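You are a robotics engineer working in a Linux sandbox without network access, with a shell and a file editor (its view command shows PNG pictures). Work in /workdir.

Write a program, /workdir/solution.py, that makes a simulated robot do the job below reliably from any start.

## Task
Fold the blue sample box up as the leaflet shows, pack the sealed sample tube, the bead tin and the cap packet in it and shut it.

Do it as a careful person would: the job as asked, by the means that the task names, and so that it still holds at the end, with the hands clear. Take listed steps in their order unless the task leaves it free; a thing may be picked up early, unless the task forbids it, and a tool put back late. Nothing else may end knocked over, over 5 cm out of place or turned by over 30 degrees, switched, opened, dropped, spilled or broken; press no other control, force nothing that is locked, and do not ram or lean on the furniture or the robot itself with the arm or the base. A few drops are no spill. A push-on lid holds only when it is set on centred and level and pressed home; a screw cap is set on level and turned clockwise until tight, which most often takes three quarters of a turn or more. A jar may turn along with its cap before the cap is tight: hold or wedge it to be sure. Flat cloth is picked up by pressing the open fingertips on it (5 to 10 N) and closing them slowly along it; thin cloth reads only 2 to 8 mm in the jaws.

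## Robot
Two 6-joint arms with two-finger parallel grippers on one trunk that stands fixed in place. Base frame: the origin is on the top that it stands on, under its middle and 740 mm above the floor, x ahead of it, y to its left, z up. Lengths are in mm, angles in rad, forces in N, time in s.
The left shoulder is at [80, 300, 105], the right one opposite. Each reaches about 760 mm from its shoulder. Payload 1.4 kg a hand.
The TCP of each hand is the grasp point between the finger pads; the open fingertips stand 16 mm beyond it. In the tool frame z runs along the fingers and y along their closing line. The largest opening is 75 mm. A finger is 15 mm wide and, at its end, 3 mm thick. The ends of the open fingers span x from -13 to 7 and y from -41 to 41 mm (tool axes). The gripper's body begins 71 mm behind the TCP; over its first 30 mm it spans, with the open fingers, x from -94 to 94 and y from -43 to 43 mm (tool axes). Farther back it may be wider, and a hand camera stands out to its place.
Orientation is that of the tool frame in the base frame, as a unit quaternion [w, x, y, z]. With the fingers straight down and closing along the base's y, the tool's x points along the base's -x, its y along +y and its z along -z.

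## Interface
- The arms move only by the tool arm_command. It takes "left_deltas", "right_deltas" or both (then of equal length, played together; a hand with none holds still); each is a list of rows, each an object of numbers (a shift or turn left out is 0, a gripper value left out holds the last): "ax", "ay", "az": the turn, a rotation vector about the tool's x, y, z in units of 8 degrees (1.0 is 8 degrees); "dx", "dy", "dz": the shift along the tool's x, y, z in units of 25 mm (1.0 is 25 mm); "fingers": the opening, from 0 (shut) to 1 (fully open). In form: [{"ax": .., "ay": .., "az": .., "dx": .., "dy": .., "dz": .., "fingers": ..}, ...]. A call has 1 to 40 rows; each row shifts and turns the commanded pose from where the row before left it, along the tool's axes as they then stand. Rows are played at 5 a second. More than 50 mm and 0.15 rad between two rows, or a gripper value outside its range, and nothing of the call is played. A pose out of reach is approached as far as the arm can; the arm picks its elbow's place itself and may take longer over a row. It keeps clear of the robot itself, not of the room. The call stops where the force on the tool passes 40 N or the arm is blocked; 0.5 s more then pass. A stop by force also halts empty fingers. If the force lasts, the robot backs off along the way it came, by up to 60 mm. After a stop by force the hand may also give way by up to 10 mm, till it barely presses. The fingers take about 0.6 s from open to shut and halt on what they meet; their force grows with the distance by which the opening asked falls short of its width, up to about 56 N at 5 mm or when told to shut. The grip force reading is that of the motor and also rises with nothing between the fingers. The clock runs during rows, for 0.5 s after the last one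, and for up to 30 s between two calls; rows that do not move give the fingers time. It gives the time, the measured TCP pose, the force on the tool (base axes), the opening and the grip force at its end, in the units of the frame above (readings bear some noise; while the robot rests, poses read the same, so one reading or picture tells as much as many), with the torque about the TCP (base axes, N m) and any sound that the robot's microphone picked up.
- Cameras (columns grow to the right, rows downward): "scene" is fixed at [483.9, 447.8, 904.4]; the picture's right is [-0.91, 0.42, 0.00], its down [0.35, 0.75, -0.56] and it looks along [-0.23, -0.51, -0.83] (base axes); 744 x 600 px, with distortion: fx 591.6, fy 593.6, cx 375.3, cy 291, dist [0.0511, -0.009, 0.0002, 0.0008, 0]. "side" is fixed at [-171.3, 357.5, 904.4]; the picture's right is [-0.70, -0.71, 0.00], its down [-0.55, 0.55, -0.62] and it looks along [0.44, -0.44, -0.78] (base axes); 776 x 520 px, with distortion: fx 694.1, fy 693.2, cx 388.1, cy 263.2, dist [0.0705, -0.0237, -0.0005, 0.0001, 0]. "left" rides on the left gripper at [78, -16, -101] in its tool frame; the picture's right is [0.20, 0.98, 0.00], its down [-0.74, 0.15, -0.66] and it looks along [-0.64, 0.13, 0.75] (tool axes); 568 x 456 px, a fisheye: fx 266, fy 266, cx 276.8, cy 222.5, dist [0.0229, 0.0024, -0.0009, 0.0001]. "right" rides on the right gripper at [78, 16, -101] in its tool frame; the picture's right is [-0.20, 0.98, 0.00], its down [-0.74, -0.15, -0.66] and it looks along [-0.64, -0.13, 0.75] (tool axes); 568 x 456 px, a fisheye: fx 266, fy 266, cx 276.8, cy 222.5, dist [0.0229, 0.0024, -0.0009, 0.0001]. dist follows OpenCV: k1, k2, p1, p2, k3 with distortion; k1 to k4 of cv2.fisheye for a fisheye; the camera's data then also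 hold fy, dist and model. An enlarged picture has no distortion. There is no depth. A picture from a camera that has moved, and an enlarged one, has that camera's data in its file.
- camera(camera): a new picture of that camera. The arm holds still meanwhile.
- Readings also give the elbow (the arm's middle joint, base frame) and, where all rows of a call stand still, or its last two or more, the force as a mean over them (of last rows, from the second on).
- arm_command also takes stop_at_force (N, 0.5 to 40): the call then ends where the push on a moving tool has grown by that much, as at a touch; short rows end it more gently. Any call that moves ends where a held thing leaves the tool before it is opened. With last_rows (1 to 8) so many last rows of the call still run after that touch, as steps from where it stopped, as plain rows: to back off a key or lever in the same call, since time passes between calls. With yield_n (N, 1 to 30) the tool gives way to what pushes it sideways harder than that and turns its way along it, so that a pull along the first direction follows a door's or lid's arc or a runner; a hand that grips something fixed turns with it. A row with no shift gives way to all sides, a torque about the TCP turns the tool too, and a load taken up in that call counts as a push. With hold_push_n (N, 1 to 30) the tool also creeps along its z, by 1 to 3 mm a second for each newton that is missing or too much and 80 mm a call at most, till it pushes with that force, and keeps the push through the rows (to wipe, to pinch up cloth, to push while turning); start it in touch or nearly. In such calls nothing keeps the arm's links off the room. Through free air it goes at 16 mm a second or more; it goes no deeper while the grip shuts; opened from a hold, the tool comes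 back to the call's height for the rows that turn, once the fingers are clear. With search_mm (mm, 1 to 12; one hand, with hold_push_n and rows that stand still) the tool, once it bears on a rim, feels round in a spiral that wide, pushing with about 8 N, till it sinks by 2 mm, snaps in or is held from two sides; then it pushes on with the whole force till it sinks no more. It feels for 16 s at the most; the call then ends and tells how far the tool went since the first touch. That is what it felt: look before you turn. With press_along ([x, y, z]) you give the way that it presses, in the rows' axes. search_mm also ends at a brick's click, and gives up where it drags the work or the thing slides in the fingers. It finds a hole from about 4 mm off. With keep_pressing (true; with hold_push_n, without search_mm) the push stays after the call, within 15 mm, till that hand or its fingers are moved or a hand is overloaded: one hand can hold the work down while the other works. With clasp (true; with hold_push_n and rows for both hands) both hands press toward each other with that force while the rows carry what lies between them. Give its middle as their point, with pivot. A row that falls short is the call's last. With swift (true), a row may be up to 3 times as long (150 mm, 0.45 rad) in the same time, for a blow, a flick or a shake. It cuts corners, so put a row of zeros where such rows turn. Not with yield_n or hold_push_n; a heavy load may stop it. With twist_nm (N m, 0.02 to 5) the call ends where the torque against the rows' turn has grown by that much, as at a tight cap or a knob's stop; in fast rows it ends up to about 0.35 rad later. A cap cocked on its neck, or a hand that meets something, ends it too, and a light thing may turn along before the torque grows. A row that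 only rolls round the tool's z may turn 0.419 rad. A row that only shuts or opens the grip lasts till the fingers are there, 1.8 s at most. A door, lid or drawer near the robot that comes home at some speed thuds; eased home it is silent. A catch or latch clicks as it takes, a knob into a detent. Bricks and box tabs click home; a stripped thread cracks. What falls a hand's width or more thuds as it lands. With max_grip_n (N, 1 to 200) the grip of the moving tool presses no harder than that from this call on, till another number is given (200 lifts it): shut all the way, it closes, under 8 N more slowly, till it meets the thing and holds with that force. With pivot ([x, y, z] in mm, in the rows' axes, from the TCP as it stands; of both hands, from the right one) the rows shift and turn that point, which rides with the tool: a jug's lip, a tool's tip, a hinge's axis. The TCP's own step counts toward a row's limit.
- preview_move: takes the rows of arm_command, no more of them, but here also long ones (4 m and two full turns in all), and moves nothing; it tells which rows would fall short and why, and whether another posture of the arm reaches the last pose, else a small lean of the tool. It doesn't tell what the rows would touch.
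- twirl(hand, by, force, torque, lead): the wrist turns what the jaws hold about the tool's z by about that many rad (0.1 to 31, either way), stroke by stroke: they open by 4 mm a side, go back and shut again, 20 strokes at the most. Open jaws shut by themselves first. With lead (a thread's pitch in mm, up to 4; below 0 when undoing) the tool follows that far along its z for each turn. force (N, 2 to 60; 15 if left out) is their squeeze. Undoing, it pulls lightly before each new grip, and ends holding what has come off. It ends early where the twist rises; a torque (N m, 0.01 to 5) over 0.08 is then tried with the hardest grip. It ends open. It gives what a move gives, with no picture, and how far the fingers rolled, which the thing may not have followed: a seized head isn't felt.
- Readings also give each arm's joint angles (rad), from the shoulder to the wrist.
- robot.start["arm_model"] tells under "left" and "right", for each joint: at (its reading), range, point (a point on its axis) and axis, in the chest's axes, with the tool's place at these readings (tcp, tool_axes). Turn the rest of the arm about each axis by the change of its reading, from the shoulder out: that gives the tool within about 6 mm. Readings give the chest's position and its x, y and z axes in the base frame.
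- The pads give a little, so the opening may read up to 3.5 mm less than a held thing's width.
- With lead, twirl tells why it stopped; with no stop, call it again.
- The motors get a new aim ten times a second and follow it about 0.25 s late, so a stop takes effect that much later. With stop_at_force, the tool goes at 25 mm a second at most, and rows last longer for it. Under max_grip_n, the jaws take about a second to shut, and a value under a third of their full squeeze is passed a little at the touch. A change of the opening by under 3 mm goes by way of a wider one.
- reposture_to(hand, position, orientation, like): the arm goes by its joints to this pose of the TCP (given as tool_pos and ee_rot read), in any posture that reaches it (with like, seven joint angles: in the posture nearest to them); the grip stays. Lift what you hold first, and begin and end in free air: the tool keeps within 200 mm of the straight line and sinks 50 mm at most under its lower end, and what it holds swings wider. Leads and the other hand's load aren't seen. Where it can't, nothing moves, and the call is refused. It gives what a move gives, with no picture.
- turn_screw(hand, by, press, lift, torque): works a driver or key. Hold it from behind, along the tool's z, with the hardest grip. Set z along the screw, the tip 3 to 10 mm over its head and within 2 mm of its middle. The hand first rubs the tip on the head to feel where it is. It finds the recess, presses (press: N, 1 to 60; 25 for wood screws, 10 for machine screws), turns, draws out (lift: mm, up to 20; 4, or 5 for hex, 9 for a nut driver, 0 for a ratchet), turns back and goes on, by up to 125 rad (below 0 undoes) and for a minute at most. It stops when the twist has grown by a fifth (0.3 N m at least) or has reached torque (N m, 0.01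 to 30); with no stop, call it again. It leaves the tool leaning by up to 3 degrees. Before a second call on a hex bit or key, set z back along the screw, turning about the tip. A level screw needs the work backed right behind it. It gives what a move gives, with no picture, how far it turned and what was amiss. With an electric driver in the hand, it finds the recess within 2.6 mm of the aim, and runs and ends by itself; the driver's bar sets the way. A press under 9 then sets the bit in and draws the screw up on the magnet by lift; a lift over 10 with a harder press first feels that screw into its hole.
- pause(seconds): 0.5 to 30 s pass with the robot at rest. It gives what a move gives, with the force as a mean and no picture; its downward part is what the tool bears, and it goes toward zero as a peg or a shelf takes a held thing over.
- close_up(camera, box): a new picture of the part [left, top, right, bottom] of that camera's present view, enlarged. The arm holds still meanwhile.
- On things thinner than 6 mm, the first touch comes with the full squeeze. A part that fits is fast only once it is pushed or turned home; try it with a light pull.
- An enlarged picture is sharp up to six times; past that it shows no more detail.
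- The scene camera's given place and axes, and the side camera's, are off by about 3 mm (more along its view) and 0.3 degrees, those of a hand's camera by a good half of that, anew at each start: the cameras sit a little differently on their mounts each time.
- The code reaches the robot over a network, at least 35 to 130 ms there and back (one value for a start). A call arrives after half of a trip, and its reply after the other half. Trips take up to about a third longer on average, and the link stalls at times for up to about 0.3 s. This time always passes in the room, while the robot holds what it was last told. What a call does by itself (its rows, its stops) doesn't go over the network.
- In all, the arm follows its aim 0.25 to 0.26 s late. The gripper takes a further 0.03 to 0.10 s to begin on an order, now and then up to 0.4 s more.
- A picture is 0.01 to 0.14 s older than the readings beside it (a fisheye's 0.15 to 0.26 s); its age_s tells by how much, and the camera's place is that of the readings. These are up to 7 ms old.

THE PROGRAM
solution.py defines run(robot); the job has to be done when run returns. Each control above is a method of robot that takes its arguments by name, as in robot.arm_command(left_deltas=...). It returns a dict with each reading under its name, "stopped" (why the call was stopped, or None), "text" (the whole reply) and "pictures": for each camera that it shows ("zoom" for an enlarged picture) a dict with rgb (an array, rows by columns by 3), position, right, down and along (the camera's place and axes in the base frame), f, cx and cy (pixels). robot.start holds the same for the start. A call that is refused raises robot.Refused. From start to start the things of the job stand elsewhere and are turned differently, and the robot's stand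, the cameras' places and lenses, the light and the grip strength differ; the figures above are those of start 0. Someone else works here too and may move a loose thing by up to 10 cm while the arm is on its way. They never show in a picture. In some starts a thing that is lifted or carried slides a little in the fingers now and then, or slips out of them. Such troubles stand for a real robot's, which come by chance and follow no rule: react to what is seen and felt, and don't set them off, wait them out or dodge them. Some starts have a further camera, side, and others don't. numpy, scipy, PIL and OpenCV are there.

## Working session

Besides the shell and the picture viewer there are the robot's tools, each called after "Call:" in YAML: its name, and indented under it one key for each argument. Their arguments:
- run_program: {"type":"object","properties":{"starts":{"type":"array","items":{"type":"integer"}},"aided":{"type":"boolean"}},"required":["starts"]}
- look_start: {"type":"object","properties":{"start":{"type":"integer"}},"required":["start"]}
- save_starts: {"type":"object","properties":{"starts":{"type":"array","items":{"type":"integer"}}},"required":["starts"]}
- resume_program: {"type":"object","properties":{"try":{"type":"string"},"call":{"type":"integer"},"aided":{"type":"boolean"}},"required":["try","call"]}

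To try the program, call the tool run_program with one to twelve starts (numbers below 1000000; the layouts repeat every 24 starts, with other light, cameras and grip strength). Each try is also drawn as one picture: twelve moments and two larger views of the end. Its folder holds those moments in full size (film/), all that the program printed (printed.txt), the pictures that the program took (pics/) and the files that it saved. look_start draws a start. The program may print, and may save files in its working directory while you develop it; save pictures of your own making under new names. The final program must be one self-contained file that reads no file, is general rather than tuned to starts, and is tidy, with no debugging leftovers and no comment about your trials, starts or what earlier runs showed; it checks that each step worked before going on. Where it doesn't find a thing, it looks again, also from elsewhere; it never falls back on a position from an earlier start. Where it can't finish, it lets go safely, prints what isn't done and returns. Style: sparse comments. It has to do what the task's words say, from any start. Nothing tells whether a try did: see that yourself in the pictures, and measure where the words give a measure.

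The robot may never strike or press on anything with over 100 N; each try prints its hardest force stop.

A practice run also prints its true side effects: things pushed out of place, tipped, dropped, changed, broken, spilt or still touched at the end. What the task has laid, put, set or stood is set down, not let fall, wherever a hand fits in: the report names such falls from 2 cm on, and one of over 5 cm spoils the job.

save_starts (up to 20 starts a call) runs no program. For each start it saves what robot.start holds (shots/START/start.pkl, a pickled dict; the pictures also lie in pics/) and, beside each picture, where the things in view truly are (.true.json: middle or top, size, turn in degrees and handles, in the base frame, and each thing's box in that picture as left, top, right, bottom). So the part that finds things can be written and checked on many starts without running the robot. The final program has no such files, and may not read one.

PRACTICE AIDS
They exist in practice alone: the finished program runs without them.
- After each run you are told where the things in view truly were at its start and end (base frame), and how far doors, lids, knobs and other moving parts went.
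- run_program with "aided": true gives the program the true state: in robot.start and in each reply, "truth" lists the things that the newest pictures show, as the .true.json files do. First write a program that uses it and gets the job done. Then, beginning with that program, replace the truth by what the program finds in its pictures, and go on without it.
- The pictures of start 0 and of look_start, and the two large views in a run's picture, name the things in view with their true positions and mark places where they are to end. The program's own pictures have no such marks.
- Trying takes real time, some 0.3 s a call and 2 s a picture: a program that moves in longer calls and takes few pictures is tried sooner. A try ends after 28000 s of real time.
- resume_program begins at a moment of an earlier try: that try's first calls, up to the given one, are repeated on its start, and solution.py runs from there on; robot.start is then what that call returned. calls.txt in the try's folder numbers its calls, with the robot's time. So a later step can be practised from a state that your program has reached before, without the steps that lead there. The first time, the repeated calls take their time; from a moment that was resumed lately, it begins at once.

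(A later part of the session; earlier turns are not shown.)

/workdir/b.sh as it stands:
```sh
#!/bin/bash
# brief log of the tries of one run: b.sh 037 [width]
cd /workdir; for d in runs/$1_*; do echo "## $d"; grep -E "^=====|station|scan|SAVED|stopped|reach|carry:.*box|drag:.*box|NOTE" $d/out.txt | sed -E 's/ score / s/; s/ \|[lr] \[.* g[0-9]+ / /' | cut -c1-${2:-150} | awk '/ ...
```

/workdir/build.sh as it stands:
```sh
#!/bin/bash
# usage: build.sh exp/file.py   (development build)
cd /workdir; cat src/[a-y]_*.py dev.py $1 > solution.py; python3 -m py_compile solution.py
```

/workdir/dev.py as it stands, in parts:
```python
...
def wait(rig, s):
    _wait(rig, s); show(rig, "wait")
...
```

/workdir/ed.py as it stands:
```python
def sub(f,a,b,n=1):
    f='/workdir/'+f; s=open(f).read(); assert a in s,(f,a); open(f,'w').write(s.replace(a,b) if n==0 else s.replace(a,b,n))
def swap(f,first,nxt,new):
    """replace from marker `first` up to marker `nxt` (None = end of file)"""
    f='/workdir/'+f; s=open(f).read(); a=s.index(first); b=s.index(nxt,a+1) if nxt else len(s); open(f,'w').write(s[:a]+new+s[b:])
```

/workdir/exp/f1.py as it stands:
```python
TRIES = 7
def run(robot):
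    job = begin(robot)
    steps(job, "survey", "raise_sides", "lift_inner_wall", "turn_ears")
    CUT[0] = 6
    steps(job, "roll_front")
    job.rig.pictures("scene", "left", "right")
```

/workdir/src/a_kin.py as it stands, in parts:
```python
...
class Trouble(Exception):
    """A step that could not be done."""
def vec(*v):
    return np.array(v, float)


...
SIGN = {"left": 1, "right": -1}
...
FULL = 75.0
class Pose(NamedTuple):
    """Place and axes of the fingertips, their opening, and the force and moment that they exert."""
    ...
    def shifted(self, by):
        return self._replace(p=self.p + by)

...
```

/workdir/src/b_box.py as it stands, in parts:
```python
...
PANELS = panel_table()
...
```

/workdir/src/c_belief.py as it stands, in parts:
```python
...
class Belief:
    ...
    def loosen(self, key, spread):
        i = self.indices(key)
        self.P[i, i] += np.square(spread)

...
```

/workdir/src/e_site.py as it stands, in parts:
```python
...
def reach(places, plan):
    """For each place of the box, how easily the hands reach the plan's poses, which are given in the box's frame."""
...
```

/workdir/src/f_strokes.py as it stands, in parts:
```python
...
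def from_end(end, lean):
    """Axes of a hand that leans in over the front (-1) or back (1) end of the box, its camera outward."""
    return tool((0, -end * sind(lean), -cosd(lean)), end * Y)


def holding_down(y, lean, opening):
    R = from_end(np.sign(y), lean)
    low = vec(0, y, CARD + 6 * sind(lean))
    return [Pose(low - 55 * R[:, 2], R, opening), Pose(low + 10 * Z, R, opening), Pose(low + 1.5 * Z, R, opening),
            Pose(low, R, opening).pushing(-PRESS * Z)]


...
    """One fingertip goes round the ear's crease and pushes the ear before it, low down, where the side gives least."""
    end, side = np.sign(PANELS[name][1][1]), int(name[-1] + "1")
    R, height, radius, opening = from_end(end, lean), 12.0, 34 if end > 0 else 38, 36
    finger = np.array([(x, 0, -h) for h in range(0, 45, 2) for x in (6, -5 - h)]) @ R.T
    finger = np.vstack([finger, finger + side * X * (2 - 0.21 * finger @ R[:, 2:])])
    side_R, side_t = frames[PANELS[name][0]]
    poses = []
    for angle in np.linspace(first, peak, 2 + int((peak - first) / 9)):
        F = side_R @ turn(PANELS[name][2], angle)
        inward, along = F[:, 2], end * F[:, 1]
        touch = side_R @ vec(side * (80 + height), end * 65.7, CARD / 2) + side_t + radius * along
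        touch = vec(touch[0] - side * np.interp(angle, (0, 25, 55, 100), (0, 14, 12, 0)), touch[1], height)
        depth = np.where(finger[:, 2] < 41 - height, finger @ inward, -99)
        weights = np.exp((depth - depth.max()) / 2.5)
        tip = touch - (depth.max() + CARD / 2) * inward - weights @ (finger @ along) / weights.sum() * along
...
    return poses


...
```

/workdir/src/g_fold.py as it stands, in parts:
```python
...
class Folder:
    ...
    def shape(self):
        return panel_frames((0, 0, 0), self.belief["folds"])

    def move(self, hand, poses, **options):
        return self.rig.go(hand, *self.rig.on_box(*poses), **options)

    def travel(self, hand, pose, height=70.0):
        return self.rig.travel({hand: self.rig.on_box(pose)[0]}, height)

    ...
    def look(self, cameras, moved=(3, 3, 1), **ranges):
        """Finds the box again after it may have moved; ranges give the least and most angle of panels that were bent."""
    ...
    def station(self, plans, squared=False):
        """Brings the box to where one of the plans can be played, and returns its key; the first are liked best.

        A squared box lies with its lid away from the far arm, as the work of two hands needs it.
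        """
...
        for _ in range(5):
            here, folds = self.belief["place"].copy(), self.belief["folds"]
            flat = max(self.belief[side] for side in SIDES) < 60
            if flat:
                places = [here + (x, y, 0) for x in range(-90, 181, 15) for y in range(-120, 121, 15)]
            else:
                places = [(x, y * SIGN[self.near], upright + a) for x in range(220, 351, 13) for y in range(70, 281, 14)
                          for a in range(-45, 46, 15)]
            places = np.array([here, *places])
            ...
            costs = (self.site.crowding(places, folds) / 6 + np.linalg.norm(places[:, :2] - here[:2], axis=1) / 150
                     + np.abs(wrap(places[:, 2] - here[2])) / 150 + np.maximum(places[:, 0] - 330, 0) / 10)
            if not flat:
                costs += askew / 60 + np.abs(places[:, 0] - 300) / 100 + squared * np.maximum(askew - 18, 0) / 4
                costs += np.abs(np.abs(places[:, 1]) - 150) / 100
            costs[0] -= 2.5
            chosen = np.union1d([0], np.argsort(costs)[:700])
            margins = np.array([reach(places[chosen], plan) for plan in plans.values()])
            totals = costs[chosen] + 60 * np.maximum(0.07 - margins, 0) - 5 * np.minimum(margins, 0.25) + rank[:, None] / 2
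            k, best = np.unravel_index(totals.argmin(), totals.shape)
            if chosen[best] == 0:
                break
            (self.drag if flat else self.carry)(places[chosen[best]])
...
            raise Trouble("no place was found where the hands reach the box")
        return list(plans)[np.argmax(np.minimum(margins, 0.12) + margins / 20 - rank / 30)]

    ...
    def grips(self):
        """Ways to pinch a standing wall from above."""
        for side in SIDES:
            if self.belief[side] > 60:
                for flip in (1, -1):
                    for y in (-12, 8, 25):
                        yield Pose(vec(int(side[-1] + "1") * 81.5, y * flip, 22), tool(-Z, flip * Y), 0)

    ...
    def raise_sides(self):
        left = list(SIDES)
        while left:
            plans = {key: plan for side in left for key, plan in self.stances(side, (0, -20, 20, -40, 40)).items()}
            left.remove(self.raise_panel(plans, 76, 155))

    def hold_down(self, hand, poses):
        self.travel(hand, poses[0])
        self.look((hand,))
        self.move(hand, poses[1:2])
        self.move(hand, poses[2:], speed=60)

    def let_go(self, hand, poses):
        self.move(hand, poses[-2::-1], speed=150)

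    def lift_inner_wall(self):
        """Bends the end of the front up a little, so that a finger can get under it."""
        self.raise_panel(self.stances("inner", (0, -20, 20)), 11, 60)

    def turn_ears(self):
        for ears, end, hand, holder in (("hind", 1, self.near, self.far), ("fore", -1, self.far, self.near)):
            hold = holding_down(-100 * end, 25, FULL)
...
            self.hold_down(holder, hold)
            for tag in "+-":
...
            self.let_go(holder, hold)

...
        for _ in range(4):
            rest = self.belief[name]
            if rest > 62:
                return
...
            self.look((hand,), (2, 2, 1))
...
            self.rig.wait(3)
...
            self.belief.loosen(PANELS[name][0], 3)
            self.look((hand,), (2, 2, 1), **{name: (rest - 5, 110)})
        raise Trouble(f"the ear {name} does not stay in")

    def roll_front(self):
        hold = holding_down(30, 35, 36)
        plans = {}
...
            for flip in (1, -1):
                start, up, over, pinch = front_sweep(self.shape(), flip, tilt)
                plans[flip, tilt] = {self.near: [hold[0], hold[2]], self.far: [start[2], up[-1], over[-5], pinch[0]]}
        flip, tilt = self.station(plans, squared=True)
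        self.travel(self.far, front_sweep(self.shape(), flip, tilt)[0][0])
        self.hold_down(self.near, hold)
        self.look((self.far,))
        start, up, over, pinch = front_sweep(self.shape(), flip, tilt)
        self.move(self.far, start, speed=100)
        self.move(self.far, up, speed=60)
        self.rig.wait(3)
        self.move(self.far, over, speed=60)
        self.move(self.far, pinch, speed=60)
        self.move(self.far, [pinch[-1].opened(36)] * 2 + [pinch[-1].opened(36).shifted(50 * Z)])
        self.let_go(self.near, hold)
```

```bash
cd /workdir && python3 - <<'E'
from ed import *
sub('src/f_strokes.py',"def ear_sweep(frames, name, first, peak):","def ear_sweep(frames, name, lean, first, peak=144):")
sub('src/f_strokes.py',"from_end(end, 36), 12.0","from_end(end, lean), 12.0")
sub('src/f_strokes.py',"        poses.append(Pose(vec(tip[0] - side * opening / 2, tip[1], height), R, opening))","        y = tip[1] if angle > 15 else end * (70 + radius)\n        poses.append(Pose(vec(tip[0] - side * opening / 2, y, height), R, opening))")
swap('src/g_fold.py',"    def turn_ears(self):","    def roll_front",'''    def turn_ears(self):
        for ears, end, hand, holder in (("hind", 1, self.near, self.far), ("fore", -1, self.far, self.near)):
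            hold = holding_down(-100 * end, 25, FULL)
            lean = self.station({lean: {holder: [hold[0], hold[2]],
                                        hand: [pose for tag in "+-" for pose in ear_sweep(self.shape(), ears + tag, lean, -14)[::4]]}
                                 for lean in (36, 27)}, squared=True)
            self.travel(hand, holding_down(100 * end, lean, 36)[0].shifted(25 * Z))
            self.hold_down(holder, hold)
            for tag in "+-":
                self.turn_ear(hand, ears + tag, lean)
            self.let_go(holder, hold)

    def turn_ear(self, hand, name, lean):
        for _ in range(4):
            rest = self.belief[name]
            if rest > 62:
                return
            self.move(hand, [ear_sweep(self.shape(), name, lean, rest - 14)[0].shifted(45 * Z)])
            self.look((hand,), (2, 2, 1))
            self.move(hand, ear_sweep(self.shape(), name, lean, rest - 14), speed=100)
            self.rig.wait(3)
            back = ear_sweep(self.shape(), name, lean, 62)[::-2]
            self.move(hand, back + [back[-1].shifted(48 * Z)], speed=120)
            self.belief.loosen(PANELS[name][0], 3)
            self.look((hand,), (2, 2, 1), **{name: (rest - 5, 110)})
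        raise Trouble(f"the ear {name} does not stay in")

''')
sub('src/g_fold.py',"        upright = 90 - 90 * SIGN[self.near]\n","        upright, rank = 90 - 90 * SIGN[self.near], np.linspace(0, 1, len(plans))\n")
sub('src/g_fold.py',"- 5 * np.minimum(margins, 0.25)","- 5 * np.minimum(margins, 0.25) + rank[:, None] / 2")
sub('src/g_fold.py',"""        margins = [reach(self.belief["place"][None], plan)[0] for plan in plans.values()]
        if max(margins) < -0.02:""","""        margins = np.array([reach(self.belief["place"][None], plan)[0] for plan in plans.values()])
        if margins.max() < -0.02:""")
sub('src/g_fold.py',"int(np.argmax(margins))]","np.argmax(np.minimum(margins, 0.12) + margins / 20 - rank / 30)]")
sub('src/g_fold.py',"and returns that plan's key.","and returns its key; the first are liked best.")
sub('src/g_fold.py',"(-40, -20, 0, 20, 40)","(0, -20, 20, -40, 40)")
sub('src/g_fold.py','"inner", (-20, 0, 20))','"inner", (0, -20, 20))')
sub('src/g_fold.py',"""        for flip in (1, -1):
            for tilt in (0, 6, 12):
""","""        for tilt in (4, 8, 12):
            for flip in (1, -1):
""")
E
./build.sh exp/f1.py
```

```text
(no output)
```

Call:
run_program:
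  starts: [9,1,13]
  aided: true

```text
start 9: the program crashed; ended at 6 s after 3 calls; force stops 0; side effects: none; picture: runs/038_start9/film.png
truly, at the start (base frame, mm): blue sample box middle [269.0, -196.0, 2.0], turned -176.0 degrees; sealed sample tube middle [282.0, 241.0, 21.0], turned -37.0 degrees; blue sample box inside top [269.0, -197.0, 3.0], turned -176.0 degrees; bead tin middle [191.0, 189.0, 18.0], turned -37.0 degrees; cap packet middle [258.0, 139.0, 18.0], turned -33.0 degrees; blue sample box left back ear middle [377.0, -279.0, 2.0], turned to 0.0 degrees (shut 90.0, open 0.0); blue sample box left lid wing middle [374.0, -368.0, 2.0], turned to 0.0 degrees (shut 90.0, open 0.0); blue sample box left side middle [372.0, -189.0, 2.0], turned to 0.0 degrees (shut 90.0, open 0.0); blue sample box back wall middle [275.0, -286.0, 2.0], turned to -0.0 degrees (shut 90.0, open 0.0); blue sample box lid middle [281.0, -372.0, 2.0], turned to 0.0 degrees (shut 90.0, open 0.0); sample board middle [251.0, 200.0, 7.0], turned -37.0 degrees; blue sample box lid flap middle [286.0, -452.0, 2.0], turned to 0.0 degrees (shut 90.0, open 0.0); blue sample box left front ear middle [365.0, -96.0, 2.0], turned to -0.0 degrees (shut 90.0, open 0.0); blue sample box right lid wing middle [188.0, -380.0, 2.0], turned to 0.0 degrees (shut 90.0, open 0.0); blue sample box right back ear middle [172.0, -292.0, 2.0], turned to 0.0 degrees (shut 90.0, open 0.0); blue sample box front wall middle [263.0, -105.0, 2.0], turned to -0.0 degrees (shut 90.0, open 0.0)
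truly, at the end (base frame, mm): blue sample box middle [269.0, -196.0, 2.0], turned -176.0 degrees; sealed sample tube middle [282.0, 241.0, 21.0], turned -37.0 degrees; blue sample box inside top [269.0, -197.0, 3.0], turned -176.0 degrees; bead tin middle [191.0, 189.0, 18.0], turned -37.0 degrees; cap packet middle [258.0, 139.0, 18.0], turned -33.0 degrees; blue sample box back wall middle [275.0, -286.0, 2.0], turned to -0.0 degrees (shut 90.0, open 0.0); blue sample box left back ear middle [377.0, -279.0, 2.0], turned to 0.0 degrees (shut 90.0, open 0.0); blue sample box left side middle [372.0, -189.0, 2.0], turned to 0.0 degrees (shut 90.0, open 0.0); blue sample box lid middle [281.0, -372.0, 2.0], turned to 0.0 degrees (shut 90.0, open 0.0); blue sample box left lid wing middle [374.0, -368.0, 2.0], turned to 0.0 degrees (shut 90.0, open 0.0); blue sample box right back ear middle [172.0, -292.0, 2.0], turned to 0.0 degrees (shut 90.0, open 0.0); blue sample box right side middle [166.0, -202.0, 2.0], turned to 0.0 degrees (shut 90.0, open 0.0); blue sample box front wall middle [263.0, -105.0, 2.0], turned to -0.0 degrees (shut 90.0, open 0.0); blue sample box right lid wing middle [188.0, -380.0, 2.0], turned to 0.0 degrees (shut 90.0, open 0.0); blue sample box left front ear middle [365.0, -96.0, 2.0], turned to -0.0 degrees (shut 90.0, open 0.0); blue sample box wall top middle [261.0, -80.0, 2.0], turned to -0.0 degrees (shut 90.0, open 0.0)
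truly, parts that move: blue sample box left back ear turns from 90 (shut) to 0 (open) degrees: 0 at the start, 0 to 0 on the way, 0 at the end; blue sample box left lid wing turns from 90 (shut) to 0 (open) degrees: 0 at the start, 0 to 0 on the way, 0 at the end; blue sample box left side turns from 90 (shut) to 0 (open) degrees: 0 at the start, 0 to 0 on the way, 0 at the end; blue sample box back wall turns from 90 (shut) to 0 (open) degrees: -0 at the start, -0 to -0 on the way, -0 at the end; blue sample box lid turns from 90 (shut) to 0 (open) degrees: 0 at the start, 0 to 0 on the way, 0 at the end; blue sample box lid flap turns from 90 (shut) to 0 (open) degrees: 0 at the start, 0 to 0 on the way, 0 at the end; blue sample box left front ear turns from 90 (shut) to 0 (open) degrees: -0 at the start, -0 to -0 on the way, -0 at the end; blue sample box right lid wing turns from 90 (shut) to 0 (open) degrees: 0 at the start, 0 to 0 on the way, 0 at the end
Traceback (most recent call last):
  File "solution.py", line 1294, in run
    steps(job, "survey", "raise_sides", "lift_inner_wall", "turn_ears")
    ~~~~~^^^^^^^^^^^^^^^^^^^^^^^^^^^^^^^^^^^^^^^^^^^^^^^^^^^^^^^^^^^^^^
  File "solution.py", line 1270, in steps
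    say("=====", name); getattr(job, name)(); save(job, name)
                        ~~~~~~~~~~~~~~~~~~^^
  File "solution.py", line 946, in survey
    pics += self.calibrate(hand)
            ~~~~~~~~~~~~~~^^^^^^
  File "solution.py", line 961, in calibrate
    self.rig.go(hand, Pose(places[np.minimum(ease(hand, places, R[None].repeat(len(places), 0)), 0.12).argmax()], R, FULL))
    ~~~~~~~~~~~^^^^^^^^^^^^^^^^^^^^^^^^^^^^^^^^^^^^^^^^^^^^^^^^^^^^^^^^^^^^^^^^^^^^^^^^^^^^^^^^^^^^^^^^^^^^^^^^^^^^^^^^^^^^
  File "solution.py", line 673, in go
    return self.play({hand: self.path(hand, goals, speed)}, **options)
           ~~~~~~~~~^^^^^^^^^^^^^^^^^^^^^^^^^^^^^^^^^^^^^^^^^^^^^^^^^^
  File "solution.py", line 1227, in play
    try: ok = _play(rig, {h: p[first:first + k] or p[-1:] for h, p in paths.items()}, **o)
              ~~~~~^^^^^^^^^^^^^^^^^^^^^^^^^^^^^^^^^^^^^^^^^^^^^^^^^^^^^^^^^^^^^^^^^^^^^^^
  File "solution.py", line 663, in play
    raise Trouble("a pose was out of reach")
<run_path>.Trouble: a pose was out of reach

start 1: the program crashed; ended at 10 s after 5 calls; force stops 0; side effects: none; picture: runs/038_start1/film.png
truly, at the start (base frame, mm): blue sample box middle [244.0, 209.0, 2.0], turned 14.0 degrees; sealed sample tube middle [257.0, -151.0, 21.0], turned -170.0 degrees; blue sample box inside top [244.0, 210.0, 3.0], turned 14.0 degrees; bead tin middle [281.0, -49.0, 18.0], turned -170.0 degrees; cap packet middle [199.0, -65.0, 18.0], turned -166.0 degrees; blue sample box right back ear middle [322.0, 322.0, 2.0], turned to 0.0 degrees (shut 90.0, open 0.0); blue sample box right side middle [344.0, 234.0, 2.0], turned to 0.0 degrees (shut 90.0, open 0.0); blue sample box right lid wing middle [290.0, 405.0, 2.0], turned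 to 0.0 degrees (shut 90.0, open 0.0); blue sample box right front ear middle [367.0, 144.0, 2.0], turned to -0.0 degrees (shut 90.0, open 0.0); blue sample box back wall middle [222.0, 297.0, 2.0], turned to -0.0 degrees (shut 90.0, open 0.0); blue sample box lid middle [201.0, 380.0, 2.0], turned to 0.0 degrees (shut 90.0, open 0.0); blue sample box front wall middle [267.0, 121.0, 2.0], turned to -0.0 degrees (shut 90.0, open 0.0); blue sample box wall top middle [273.0, 97.0, 2.0], turned to -0.0 degrees (shut 90.0, open 0.0); box leaflet middle [577.0, 93.0, 133.0], turned -88.0 degrees; sample board middle [248.0, -101.0, 7.0], turned -170.0 degrees; blue sample box inner wall middle [279.0, 73.0, 2.0], turned to 0.0 degrees (shut 90.0, open 0.0)
truly, at the end (base frame, mm): blue sample box middle [244.0, 209.0, 2.0], turned 14.0 degrees; sealed sample tube middle [257.0, -151.0, 21.0], turned -170.0 degrees; blue sample box inside top [244.0, 210.0, 3.0], turned 14.0 degrees; bead tin middle [281.0, -49.0, 18.0], turned -170.0 degrees; cap packet middle [199.0, -65.0, 18.0], turned -166.0 degrees; blue sample box back wall middle [222.0, 297.0, 2.0], turned to -0.0 degrees (shut 90.0, open 0.0); blue sample box right side middle [344.0, 234.0, 2.0], turned to 0.0 degrees (shut 90.0, open 0.0); blue sample box front wall middle [267.0, 121.0, 2.0], turned to -0.0 degrees (shut 90.0, open 0.0); blue sample box right back ear middle [322.0, 322.0, 2.0], turned to 0.0 degrees (shut 90.0, open 0.0); blue sample box left side middle [144.0, 183.0, 2.0], turned to 0.0 degrees (shut 90.0, open 0.0); blue sample box wall top middle [273.0, 97.0, 2.0], turned to -0.0 degrees (shut 90.0, open 0.0); blue sample box right front ear middle [367.0, 144.0, 2.0], turned to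 -0.0 degrees (shut 90.0, open 0.0); blue sample box left back ear middle [122.0, 271.0, 2.0], turned to 0.0 degrees (shut 90.0, open 0.0); blue sample box inner wall middle [279.0, 73.0, 2.0], turned to 0.0 degrees (shut 90.0, open 0.0); blue sample box left front ear middle [167.0, 93.0, 2.0], turned to -0.0 degrees (shut 90.0, open 0.0); blue sample box right lid wing middle [290.0, 405.0, 2.0], turned to 0.0 degrees (shut 90.0, open 0.0)
truly, parts that move: blue sample box right back ear turns from 90 (shut) to 0 (open) degrees: 0 at the start, 0 to 0 on the way, 0 at the end; blue sample box right side turns from 90 (shut) to 0 (open) degrees: 0 at the start, 0 to 0 on the way, 0 at the end; blue sample box right lid wing turns from 90 (shut) to 0 (open) degrees: 0 at the start, 0 to 0 on the way, 0 at the end; blue sample box right front ear turns from 90 (shut) to 0 (open) degrees: -0 at the start, -0 to -0 on the way, -0 at the end; blue sample box back wall turns from 90 (shut) to 0 (open) degrees: -0 at the start, -0 to -0 on the way, -0 at the end; blue sample box lid turns from 90 (shut) to 0 (open) degrees: 0 at the start, 0 to 0 on the way, 0 at the end; blue sample box front wall turns from 90 (shut) to 0 (open) degrees: -0 at the start, -0 to -0 on the way, -0 at the end; blue sample box wall top turns from 90 (shut) to 0 (open) degrees: -0 at the start, -0 to -0 on the way, -0 at the end
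Traceback (most recent call last):
  File "solution.py", line 1294, in run
    steps(job, "survey", "raise_sides", "lift_inner_wall", "turn_ears")
    ~~~~~^^^^^^^^^^^^^^^^^^^^^^^^^^^^^^^^^^^^^^^^^^^^^^^^^^^^^^^^^^^^^^
  File "solution.py", line 1270, in steps
    say("=====", name); getattr(job, name)(); save(job, name)
                        ~~~~~~~~~~~~~~~~~~^^
  File "solution.py", line 946, in survey
    pics += self.calibrate(hand)
            ~~~~~~~~~~~~~~^^^^^^
  File "solution.py", line 961, in calibrate
    self.rig.go(hand, Pose(places[np.minimum(ease(hand, places, R[None].repeat(len(places), 0)), 0.12).argmax()], R, FULL))
    ~~~~~~~~~~~^^^^^^^^^^^^^^^^^^^^^^^^^^^^^^^^^^^^^^^^^^^^^^^^^^^^^^^^^^^^^^^^^^^^^^^^^^^^^^^^^^^^^^^^^^^^^^^^^^^^^^^^^^^^
  File "solution.py", line 673, in go
    return self.play({hand: self.path(hand, goals, speed)}, **options)
           ~~~~~~~~~^^^^^^^^^^^^^^^^^^^^^^^^^^^^^^^^^^^^^^^^^^^^^^^^^^
  File "solution.py", line 1227, in play
    try: ok = _play(rig, {h: p[first:first + k] or p[-1:] for h, p in paths.items()}, **o)
              ~~~~~^^^^^^^^^^^^^^^^^^^^^^^^^^^^^^^^^^^^^^^^^^^^^^^^^^^^^^^^^^^^^^^^^^^^^^^
  File "solution.py", line 663, in play
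    raise Trouble("a pose was out of reach")
<run_path>.Trouble: a pose was out of reach

start 13: the program crashed; ended at 6 s after 3 calls; force stops 0; side effects: none; picture: runs/038_start13/film.png
truly, at the start (base frame, mm): blue sample box middle [197.0, -170.0, 2.0], turned 104.0 degrees; sealed sample tube middle [194.0, 58.0, 21.0], turned -166.0 degrees; blue sample box inside top [195.0, -171.0, 3.0], turned 104.0 degrees; bead tin middle [213.0, 160.0, 18.0], turned -166.0 degrees; cap packet middle [131.0, 140.0, 18.0], turned -162.0 degrees; blue sample box left front ear middle [312.0, -248.0, 2.0], turned to -0.0 degrees (shut 90.0, open 0.0); blue sample box inner wall middle [333.0, -137.0, 2.0], turned to 0.0 degrees (shut 90.0, open 0.0); blue sample box left side middle [222.0, -270.0, 2.0], turned to 0.0 degrees (shut 90.0, open 0.0); blue sample box wall top middle [309.0, -142.0, 2.0], turned to -0.0 degrees (shut 90.0, open 0.0); blue sample box front wall middle [285.0, -148.0, 2.0], turned to -0.0 degrees (shut 90.0, open 0.0); blue sample box left back ear middle [134.0, -292.0, 2.0], turned to 0.0 degrees (shut 90.0, open 0.0); blue sample box right front ear middle [262.0, -48.0, 2.0], turned to -0.0 degrees (shut 90.0, open 0.0); sample board middle [182.0, 106.0, 7.0], turned -166.0 degrees; blue sample box back wall middle [109.0, -192.0, 2.0], turned to -0.0 degrees (shut 90.0, open 0.0); blue sample box right side middle [172.0, -70.0, 2.0], turned to 0.0 degrees (shut 90.0, open 0.0); green wiping cloth middle [242.0, -618.0, 19.0], its own corners [[267.0, -687.0, 1.0], [330.0, -607.0, 19.0], [292.0, -580.0, 19.0], [179.0, -700.0, 1.0]], 28% lying open
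truly, at the end (base frame, mm): blue sample box middle [197.0, -170.0, 2.0], turned 104.0 degrees; sealed sample tube middle [194.0, 58.0, 21.0], turned -166.0 degrees; blue sample box inside top [195.0, -171.0, 3.0], turned 104.0 degrees; bead tin middle [213.0, 160.0, 18.0], turned -166.0 degrees; cap packet middle [131.0, 140.0, 18.0], turned -162.0 degrees; blue sample box left front ear middle [312.0, -248.0, 2.0], turned to -0.0 degrees (shut 90.0, open 0.0); blue sample box left side middle [222.0, -270.0, 2.0], turned to 0.0 degrees (shut 90.0, open 0.0); blue sample box front wall middle [285.0, -148.0, 2.0], turned to -0.0 degrees (shut 90.0, open 0.0); blue sample box wall top middle [309.0, -142.0, 2.0], turned to -0.0 degrees (shut 90.0, open 0.0); blue sample box inner wall middle [333.0, -137.0, 2.0], turned to 0.0 degrees (shut 90.0, open 0.0); blue sample box left back ear middle [134.0, -292.0, 2.0], turned to 0.0 degrees (shut 90.0, open 0.0); blue sample box back wall middle [109.0, -192.0, 2.0], turned to -0.0 degrees (shut 90.0, open 0.0); blue sample box right front ear middle [262.0, -48.0, 2.0], turned to -0.0 degrees (shut 90.0, open 0.0); blue sample box right side middle [172.0, -70.0, 2.0], turned to 0.0 degrees (shut 90.0, open 0.0); blue sample box left lid wing middle [45.0, -303.0, 2.0], turned to 0.0 degrees (shut 90.0, open 0.0); blue sample box right back ear middle [85.0, -92.0, 2.0], turned to 0.0 degrees (shut 90.0, open 0.0)
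truly, parts that move: blue sample box left front ear turns from 90 (shut) to 0 (open) degrees: -0 at the start, -0 to -0 on the way, -0 at the end; blue sample box inner wall turns from 90 (shut) to 0 (open) degrees: 0 at the start, 0 to 0 on the way, 0 at the end; blue sample box left side turns from 90 (shut) to 0 (open) degrees: 0 at the start, 0 to 0 on the way, 0 at the end; blue sample box wall top turns from 90 (shut) to 0 (open) degrees: -0 at the start, -0 to -0 on the way, -0 at the end; blue sample box front wall turns from 90 (shut) to 0 (open) degrees: -0 at the start, -0 to -0 on the way, -0 at the end; blue sample box left back ear turns from 90 (shut) to 0 (open) degrees: 0 at the start, 0 to 0 on the way, 0 at the end; blue sample box right front ear turns from 90 (shut) to 0 (open) degrees: -0 at the start, -0 to -0 on the way, -0 at the end; blue sample box back wall turns from 90 (shut) to 0 (open) degrees: -0 at the start, -0 to -0 on the way, -0 at the end
Traceback (most recent call last):
  File "solution.py", line 1294, in run
    steps(job, "survey", "raise_sides", "lift_inner_wall", "turn_ears")
    ~~~~~^^^^^^^^^^^^^^^^^^^^^^^^^^^^^^^^^^^^^^^^^^^^^^^^^^^^^^^^^^^^^^
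  File "solution.py", line 1270, in steps
    say("=====", name); getattr(job, name)(); save(job, name)
                        ~~~~~~~~~~~~~~~~~~^^
  File "solution.py", line 946, in survey
    pics += self.calibrate(hand)
            ~~~~~~~~~~~~~~^^^^^^
  File "solution.py", line 961, in calibrate
    self.rig.go(hand, Pose(places[np.minimum(ease(hand, places, R[None].repeat(len(places), 0)), 0.12).argmax()], R, FULL))
    ~~~~~~~~~~~^^^^^^^^^^^^^^^^^^^^^^^^^^^^^^^^^^^^^^^^^^^^^^^^^^^^^^^^^^^^^^^^^^^^^^^^^^^^^^^^^^^^^^^^^^^^^^^^^^^^^^^^^^^^
  File "solution.py", line 673, in go
    return self.play({hand: self.path(hand, goals, speed)}, **options)
           ~~~~~~~~~^^^^^^^^^^^^^^^^^^^^^^^^^^^^^^^^^^^^^^^^^^^^^^^^^^
  File "solution.py", line 1227, in play
    try: ok = _play(rig, {h: p[first:first + k] or p[-1:] for h, p in paths.items()}, **o)
              ~~~~~^^^^^^^^^^^^^^^^^^^^^^^^^^^^^^^^^^^^^^^^^^^^^^^^^^^^^^^^^^^^^^^^^^^^^^^
  File "solution.py", line 663, in play
    raise Trouble("a pose was out of reach")
<run_path>.Trouble: a pose was out of reach
```

```bash
cd /workdir && ./b.sh 038
```

```text
## runs/038_start1
9.5 #5 calibrate:961  ['right hand out of reach, approached as far as the arm can: row 13 (row 13: the arm would meet the other arm; short by 3.0 mm a

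<run_path>.Trouble: a pose was out of reach
## runs/038_start13
6.1 #3 calibrate:961  ['left hand out of reach, approached as far as the arm can: row 9 (row 9: the arm would meet the other arm; short by 13.0 mm and

<run_path>.Trouble: a pose was out of reach
## runs/038_start9
6.0 #3 calibrate:961  ['left hand out of reach, approached as far as the arm can: row 9 (row 9: the arm would meet the other arm; short by 15.0 mm and

<run_path>.Trouble: a pose was out of reach
17:12:31
```

```bash
cd /workdir; wc -l src/*.py dev.py; cat src/a_kin.py src/b_box.py
```

```text
  187 src/a_kin.py
  148 src/b_box.py
  254 src/c_belief.py
  131 src/d_rig.py
   55 src/e_site.py
  127 src/f_strokes.py
  284 src/g_fold.py
  104 dev.py
 1290 total
"""Folds the blue sample box, packs the tube, the tin and the packet, and shuts it."""
from typing import NamedTuple

import cv2
import numpy as np
from scipy.ndimage import map_coordinates
from scipy.spatial import ConvexHull
from scipy.spatial.transform import Rotation

X, Y, Z = np.eye(3)
DOWN = np.diag([-1.0, 1.0, -1.0])


class Trouble(Exception):
    """A step that could not be done."""


def vec(*v):
    return np.array(v, float)


def unit(v):
    return v / np.linalg.norm(v, axis=-1, keepdims=True)


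def exp(w):
    return cv2.Rodrigues(np.asarray(w, float))[0]


def log(R):
    return Rotation.from_matrix(R).as_rotvec()


def turn(axis, degrees):
    return exp(axis * np.radians(degrees))


def from_quat(q):
    return Rotation.from_quat([q[1], q[2], q[3], q[0]]).as_matrix()


def wrap(degrees):
    return (degrees + 180) % 360 - 180


def sind(a):
    return np.sin(np.radians(a))


def cosd(a):
    return np.cos(np.radians(a))


# ---------------------------------------------------------------- the arms

SIGN = {"left": 1, "right": -1}
FOOT = {hand: vec(60, 300 * s, 105) for hand, s in SIGN.items()}
KEEP_OUT = [(vec(73, 0, -109), 93), (vec(-31, 0, -75), 131), (vec(-28, 0, -251), 91)]
UPPER, FORE, BEND, WRIST = 264.0, 252.23, 0.2402, 74.0
WRIST_TO_TIP = vec(44.0, 0, 182.3)
TIP = 16.0
JOINT_LOW = vec(-2.583, -1.536, 0.035, -1.536, -1.536, -2.059)
JOINT_HIGH = vec(2.583, 2.059, 3.054, 1.536, 1.536, 2.059)
SAG = vec(0, 0.08, 0.05, 0.65, 0.5, 0)
GIVE = (1 / vec(220, 240, 240, 19, 16, 9) + np.radians(SAG)) / 1000
FULL = 75.0


class Pose(NamedTuple):
    """Place and axes of the fingertips, their opening, and the force and moment that they exert."""
    p: np.ndarray
    R: np.ndarray
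    opening: float
    load: np.ndarray = np.zeros(6)

    def shifted(self, by):
        return self._replace(p=self.p + by)

    def opened(self, opening):
        return self._replace(opening=opening)

    def placed(self, R, t):
        return Pose(R @ self.p + t, R @ self.R, self.opening, np.r_[R @ self.load[:3], R @ self.load[3:]])

    def pushing(self, force, at=None):
        return self._replace(load=np.r_[force, np.cross((self.p if at is None else at) - self.p, force)])


def chain(hand, q):
    """Joint points, joint axes, and the place and axes of the fingertips."""
    yaw = exp(Z * q[0])
    pitch = q[1:4].sum()
    points = [FOOT[hand], FOOT[hand] + 20 * yaw[:, 0]]
    for length, a in ((UPPER, q[1]), (FORE, q[1] + q[2] - BEND), (WRIST, pitch)):
        points.append(points[-1] + length * (yaw @ vec(np.sin(a), 0, np.cos(a))))
    wrist = yaw @ exp(Y * pitch)
    R = wrist @ exp(X * q[4]) @ exp(Z * q[5])
    axes = [Z, yaw[:, 1], yaw[:, 1], yaw[:, 1], wrist[:, 0], R[:, 2]]
    return np.array(points + points[-1:]), np.array(axes), points[-1] + R @ WRIST_TO_TIP, R


def joints_for(hand, p, R):
    """Joint angles for fingertip poses, and how far they are inside their limits."""
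    w = p - R @ WRIST_TO_TIP - FOOT[hand]
    yaw = np.arctan2(w[..., 1], w[..., 0])
    c, s = np.cos(yaw)[..., None], np.sin(yaw)[..., None]
    ahead, across = c * R[..., 0, :] + s * R[..., 1, :], c * R[..., 1, :] - s * R[..., 0, :]
    pitch = np.arctan2(ahead[..., 2], R[..., 2, 2]) % (2 * np.pi)
    x, z = np.hypot(w[..., 0], w[..., 1]) - 20 - WRIST * np.sin(pitch), w[..., 2] - WRIST * np.cos(pitch)
    stretch = (x * x + z * z - UPPER ** 2 - FORE ** 2) / (2 * UPPER * FORE)
    elbow = np.arccos(np.clip(stretch, -1, 1))
    lift = np.arctan2(x, z) - np.arctan2(FORE * np.sin(elbow), UPPER + FORE * np.cos(elbow))
    q = np.stack([yaw, lift, elbow + BEND, pitch - lift - elbow - BEND,
                  -np.arcsin(np.clip(across[..., 2], -1, 1)), np.arctan2(across[..., 0], across[..., 1])], -1)
    return q, np.minimum(np.minimum(q - JOINT_LOW, JOINT_HIGH - q).min(-1), 2 * (1 - stretch))


def ease(hand, p, R):
    """How comfortably fingertip poses are reached: inside the joints' limits, clear of the arm's foot and the mast."""
    q, margin = joints_for(hand, p, R)
    margin = np.minimum(margin, 1.35 + SIGN[hand] * q[..., 0])
    for middle, radius in KEEP_OUT:
        at = p + R @ middle
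        x, y, z = np.moveaxis(at - FOOT[hand], -1, 0)
        nearest = np.minimum(np.sqrt(x * x + y * y + np.maximum(z, 0) ** 2), np.hypot(at[..., 0], at[..., 1]) - 25)
        margin = np.minimum(margin, (nearest - radius) / 200)
    return margin


def leaning(hand, pose):
    """The pose to command so that the soft joints exert the pose's load."""
    if not pose.load.any():
        return pose
    q = joints_for(hand, pose.p, pose.R)[0]
    points, axes, tip, _ = chain(hand, q)
    torque = (axes * (np.cross(tip - points, pose.load[:3]) + pose.load[3:])).sum(1)
    return Pose(*chain(hand, q + torque * GIVE)[2:], pose.opening)


def weight_torques(hand, q):
    points, axes, _, R = chain(hand, q)
    masses = ((1.47, points[1:3].mean(0), 2), (0.98, points[2:4].mean(0), 3),
              (0.87, points[4], 5), (0.6, points[4] + R @ vec(10, 0, 70), 6))
    torque = np.zeros(6)
    for kg, at, count in masses:
        d, a = at - points[:count], axes[:count]
        torque[:count] += 0.00981 * kg * (d[:, 0] * a[:, 1] - d[:, 1] * a[:, 0])
    return torque


class Solid:
    """A convex body, given by its corners."""

    def __init__(self, corners):
        hull = ConvexHull(corners)
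        self.corners = np.asarray(corners, float)[hull.vertices]
        self.planes = np.unique(hull.equations.round(5), axis=0)

    def hides(self, eye, points, margin=0.0):
        a = self.planes[:, :3] @ eye + self.planes[:, 3] - margin
        b = points @ self.planes[:, :3].T + self.planes[:, 3] - margin
        t = a / np.where(np.abs(a - b) < 1e-9, 1e-9, a - b)
        enter = np.where((a > 0) & (b <= 0), t, 0).max(1)
        leave = np.where((a <= 0) & (b > 0), t, 1).min(1)
        return (enter < leave) & ~((a > 0) & (b > 0)).any(1)

    def distance(self, points):
        return (points @ self.planes[:, :3].T + self.planes[:, 3]).max(1)


def block(x, y, z):
    return Solid([(a, b, c) for a in x for b in y for c in z])


def finger_slab(side, *levels):
    return Solid([(x, side * y, z) for z, back, thick in levels for x in (back, 6) for y in (0, thick)])


FINGER = {s: [finger_slab(s, (0, -5, 2), (-26, -30, 7.5)), finger_slab(s, (-26, -30, 7.5), (-50, -55, 19)),
              finger_slab(s, (-50, -55, 19), (-66, -94, 27), (-80, -94, 27))] for s in (1, -1)}
PALM = [block((-94, 6), (-47, 47), (-103, -80)), block((-94, -14), (-30, 30), (-210, -103))]
LENS = {h: block((62, 94), (-16 * s - 16, -16 * s + 16), (-133, -101)) for h, s in SIGN.items()}


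def gripper_parts(hand, p, R, opening):
    parts = [(solid, p + R[:, 1] * s * opening / 2, R) for s in (1, -1) for solid in FINGER[s]]
    return parts + [(solid, p, R) for solid in PALM + [LENS[hand]]]


# ---------------------------------------------------------------- the box
# Box frame: origin under the middle of the floor panel, y toward the lid. Panels are drawn flat.

CARD = 3.1


def mirrored(half):
    return half + [(-x, y) for x, y in half[::-1]]


def panel_table():
    table = {
        "floor": (None, None, None, mirrored([(81.5, 69), (81.5, -69)])),
        "front": ("floor", (0, -69), -X, mirrored([(81.5, -69), (82.3, -75), (82.3, -112.2)])),
        "rim": ("front", (0, -112.2), -X, mirrored([(78, -112.2), (78, -118.9)])),
        "inner": ("rim", (0, -118.9), -X, mirrored([(78, -118.9), (75, -159), (62, -159), (60, -162),
                                                     (29.5, -162), (27.5, -159)])),
        "back": ("floor", (0, 69), X, mirrored([(81, 112), (81, 69)])),
        "lid": ("back", (0, 112), X, mirrored([(77, 240), (77, 112)])),
        "flap": ("lid", (0, 240), X, mirrored([(60, 272.5), (71, 240)])),
    }
    for s, tag in ((1, "+"), (-1, "-")):
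        for name, parent, pivot, axis, outline in (
                ("side", "floor", (81.5, 0), -Y * s, [(81.5, 65.7), (123.8, 65.7), (123.8, -65.7), (81.5, -65.7)]),
                ("fore", "side" + tag, (0, -65.7), -X,
                 [(84, -65.7), (122, -65.7), (122, -101), (112, -121), (84, -121)]),
                ("hind", "side" + tag, (0, 65.7), X, [(84, 115.2), (112, 115.2), (122, 96), (122, 65.7), (84, 65.7)]),
                ("wing", "lid", (77, 0), -Y * s, [(77, 231.5), (111.3, 218), (111.3, 155), (103, 139.5),
                                                  (95, 127.5), (88, 120.5), (83, 118), (77, 117)])):
            table[name + tag] = (parent, (s * pivot[0], pivot[1]), axis, [(s * x, y) for x, y in outline[::s]])
    return table


PANELS = panel_table()
NAMES = list(PANELS)
HINGES = NAMES[1:]
SLABS = {n: Solid([(x, y, z) for x, y in PANELS[n][3] for z in (0, CARD)]) for n in NAMES}
SLOTS = [[(x - 18, -64.7), (x + 18, -64.7), (x + 18, -60), (x - 18, -60)] for x in (-44.5, 44.5)]


def carried_by(name):
    return [] if name == "floor" else carried_by(PANELS[name][0]) + [name]


CARRIES = np.array([[h in carried_by(n) for h in HINGES] for n in NAMES])


def cut_edges(step=3.5):
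    """Points along the card's cut edges: panel number, flat place and outward direction."""
    found = []
    outlines = [(n, PANELS[n][3], 1) for n in NAMES] + [("floor", slot[::-1], -1) for slot in SLOTS]
    for name, outline, way in outlines:
        for a, b in zip(outline, outline[1:] + outline[:1]):
            a, b = vec(*a, CARD / 2), vec(*b, CARD / 2)
            length = np.linalg.norm(b - a)
            if length < 7:
                continue
            out = way * np.cross(Z, (b - a) / length)
            for t in np.linspace(2.5, length - 2.5, max(2, int(length / step))):
                p = a + (b - a) * t / length
                if all(SLABS[n].distance((p + 0.8 * out)[None])[0] > 0 for n in NAMES if n != name):
                    found.append((NAMES.index(name), p, out))
    return tuple(np.array(column) for column in zip(*found))


EDGE_PANEL, EDGE_POINT, EDGE_OUT = cut_edges()


def panel_frames(place, angles):
    """For each panel the rotation and shift that take its flat drawing to the room."""
    frames = {"floor": (turn(Z, place[2]), vec(place[0], place[1], 0))}
    for name, angle in zip(HINGES, angles):
        parent, pivot, axis, _ = PANELS[name]
        R, t = frames[parent]
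        pivot, F = vec(*pivot, CARD / 2), turn(axis, angle)
        frames[name] = R @ F, t + R @ (pivot - F @ pivot)
    return frames


# ---------------------------------------------------------------- cameras

def project(pic, eye, axes, points):
    x, y, z = np.moveaxis((points - eye) @ axes, -1, 0)
    if pic.get("model") == "fisheye":
        r = np.hypot(x, y) + 1e-9
        t = np.arctan2(r, z)
        d = t * (1 + sum(k * t ** (2 * i + 2) for i, k in enumerate(pic["dist"]))) / r
        u, v = d * x, d * y
    else:
        z = np.maximum(z, 1.0)
        u, v = x / z, y / z
        if pic.get("model") == "radial":
            k1, k2, p1, p2, k3 = pic["dist"]
            r2 = np.minimum(u * u + v * v, 1.5)
            g = 1 + k1 * r2 + k2 * r2 ** 2 + k3 * r2 ** 3
            u, v = u * g + 2 * p1 * u * v + p2 * (r2 + 2 * u * u), v * g + p1 * (r2 + 2 * v * v) + 2 * p2 * u * v
    return np.stack([pic["f"] * u + pic["cx"], pic.get("fy", pic["f"]) * v + pic["cy"]], -1)


def given_pose(pic):
    U, _, V = np.linalg.svd(np.stack([pic["right"], pic["down"], pic["along"]], 1))
    return np.asarray(pic["position"], float), U @ V


def blueness(rgb):
    im = rgb.astype(np.float32)
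    return im[..., 2] - im[..., 0]


def sample(image, uv, outside=np.nan):
    return map_coordinates(image, [uv[..., 1], uv[..., 0]], order=1, cval=outside)


def table_grid(x, y, z, step):
    gx, gy = np.meshgrid(np.arange(*x, step), np.arange(*y, step))
    return np.stack([gx, gy, np.full(gx.shape, float(z))], -1)


def seen_from_above(pic, eye, axes, grid):
    uv = project(pic, eye, axes, grid).astype(np.float32)
    return cv2.remap(pic["rgb"], uv[..., 0], uv[..., 1], cv2.INTER_LINEAR)


def card_and_wood(rgb):
    r, g, b = np.moveaxis(rgb.astype(np.float32), -1, 0)
    tint = (b - r) / (b + r + 20)
    return (tint > 0.14) & (b > 1.08 * g), (tint < -0.08) & (r > g)


def find_blank(views):
    """Best place of the flat blank in pictures given as (picture, eye, axes); and its match from 0 to 1."""
    step, half = 4.0, 72
    grid = table_grid((-330, 700), (-680, 680), CARD, step)
    votes = np.zeros((2,) + grid.shape[:2], bool)
    for view in views:
        votes |= np.array(card_and_wood(seen_from_above(*view, grid)))
    field = (votes[0] * 1.0 - (votes[1] & ~votes[0]) * 1.5).astype(np.float32)
    best = (-np.inf,)
    for yaw in range(-180, 180, 3):
        shape = np.zeros((2 * half + 1, 2 * half + 1), np.uint8)
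        for name in NAMES:
            outline = np.array(PANELS[name][3]) @ turn(Z, yaw)[:2, :2].T / step + half
            cv2.fillPoly(shape, [np.round(outline * 16).astype(np.int32)], 1, shift=4)
        _, score, _, at = cv2.minMaxLoc(cv2.matchTemplate(field, shape.astype(np.float32), cv2.TM_CCORR))
        best = max(best, (score / shape.sum(), *grid[at[1] + half, at[0] + half, :2], yaw))
    return vec(*best[1:]), best[0]
```

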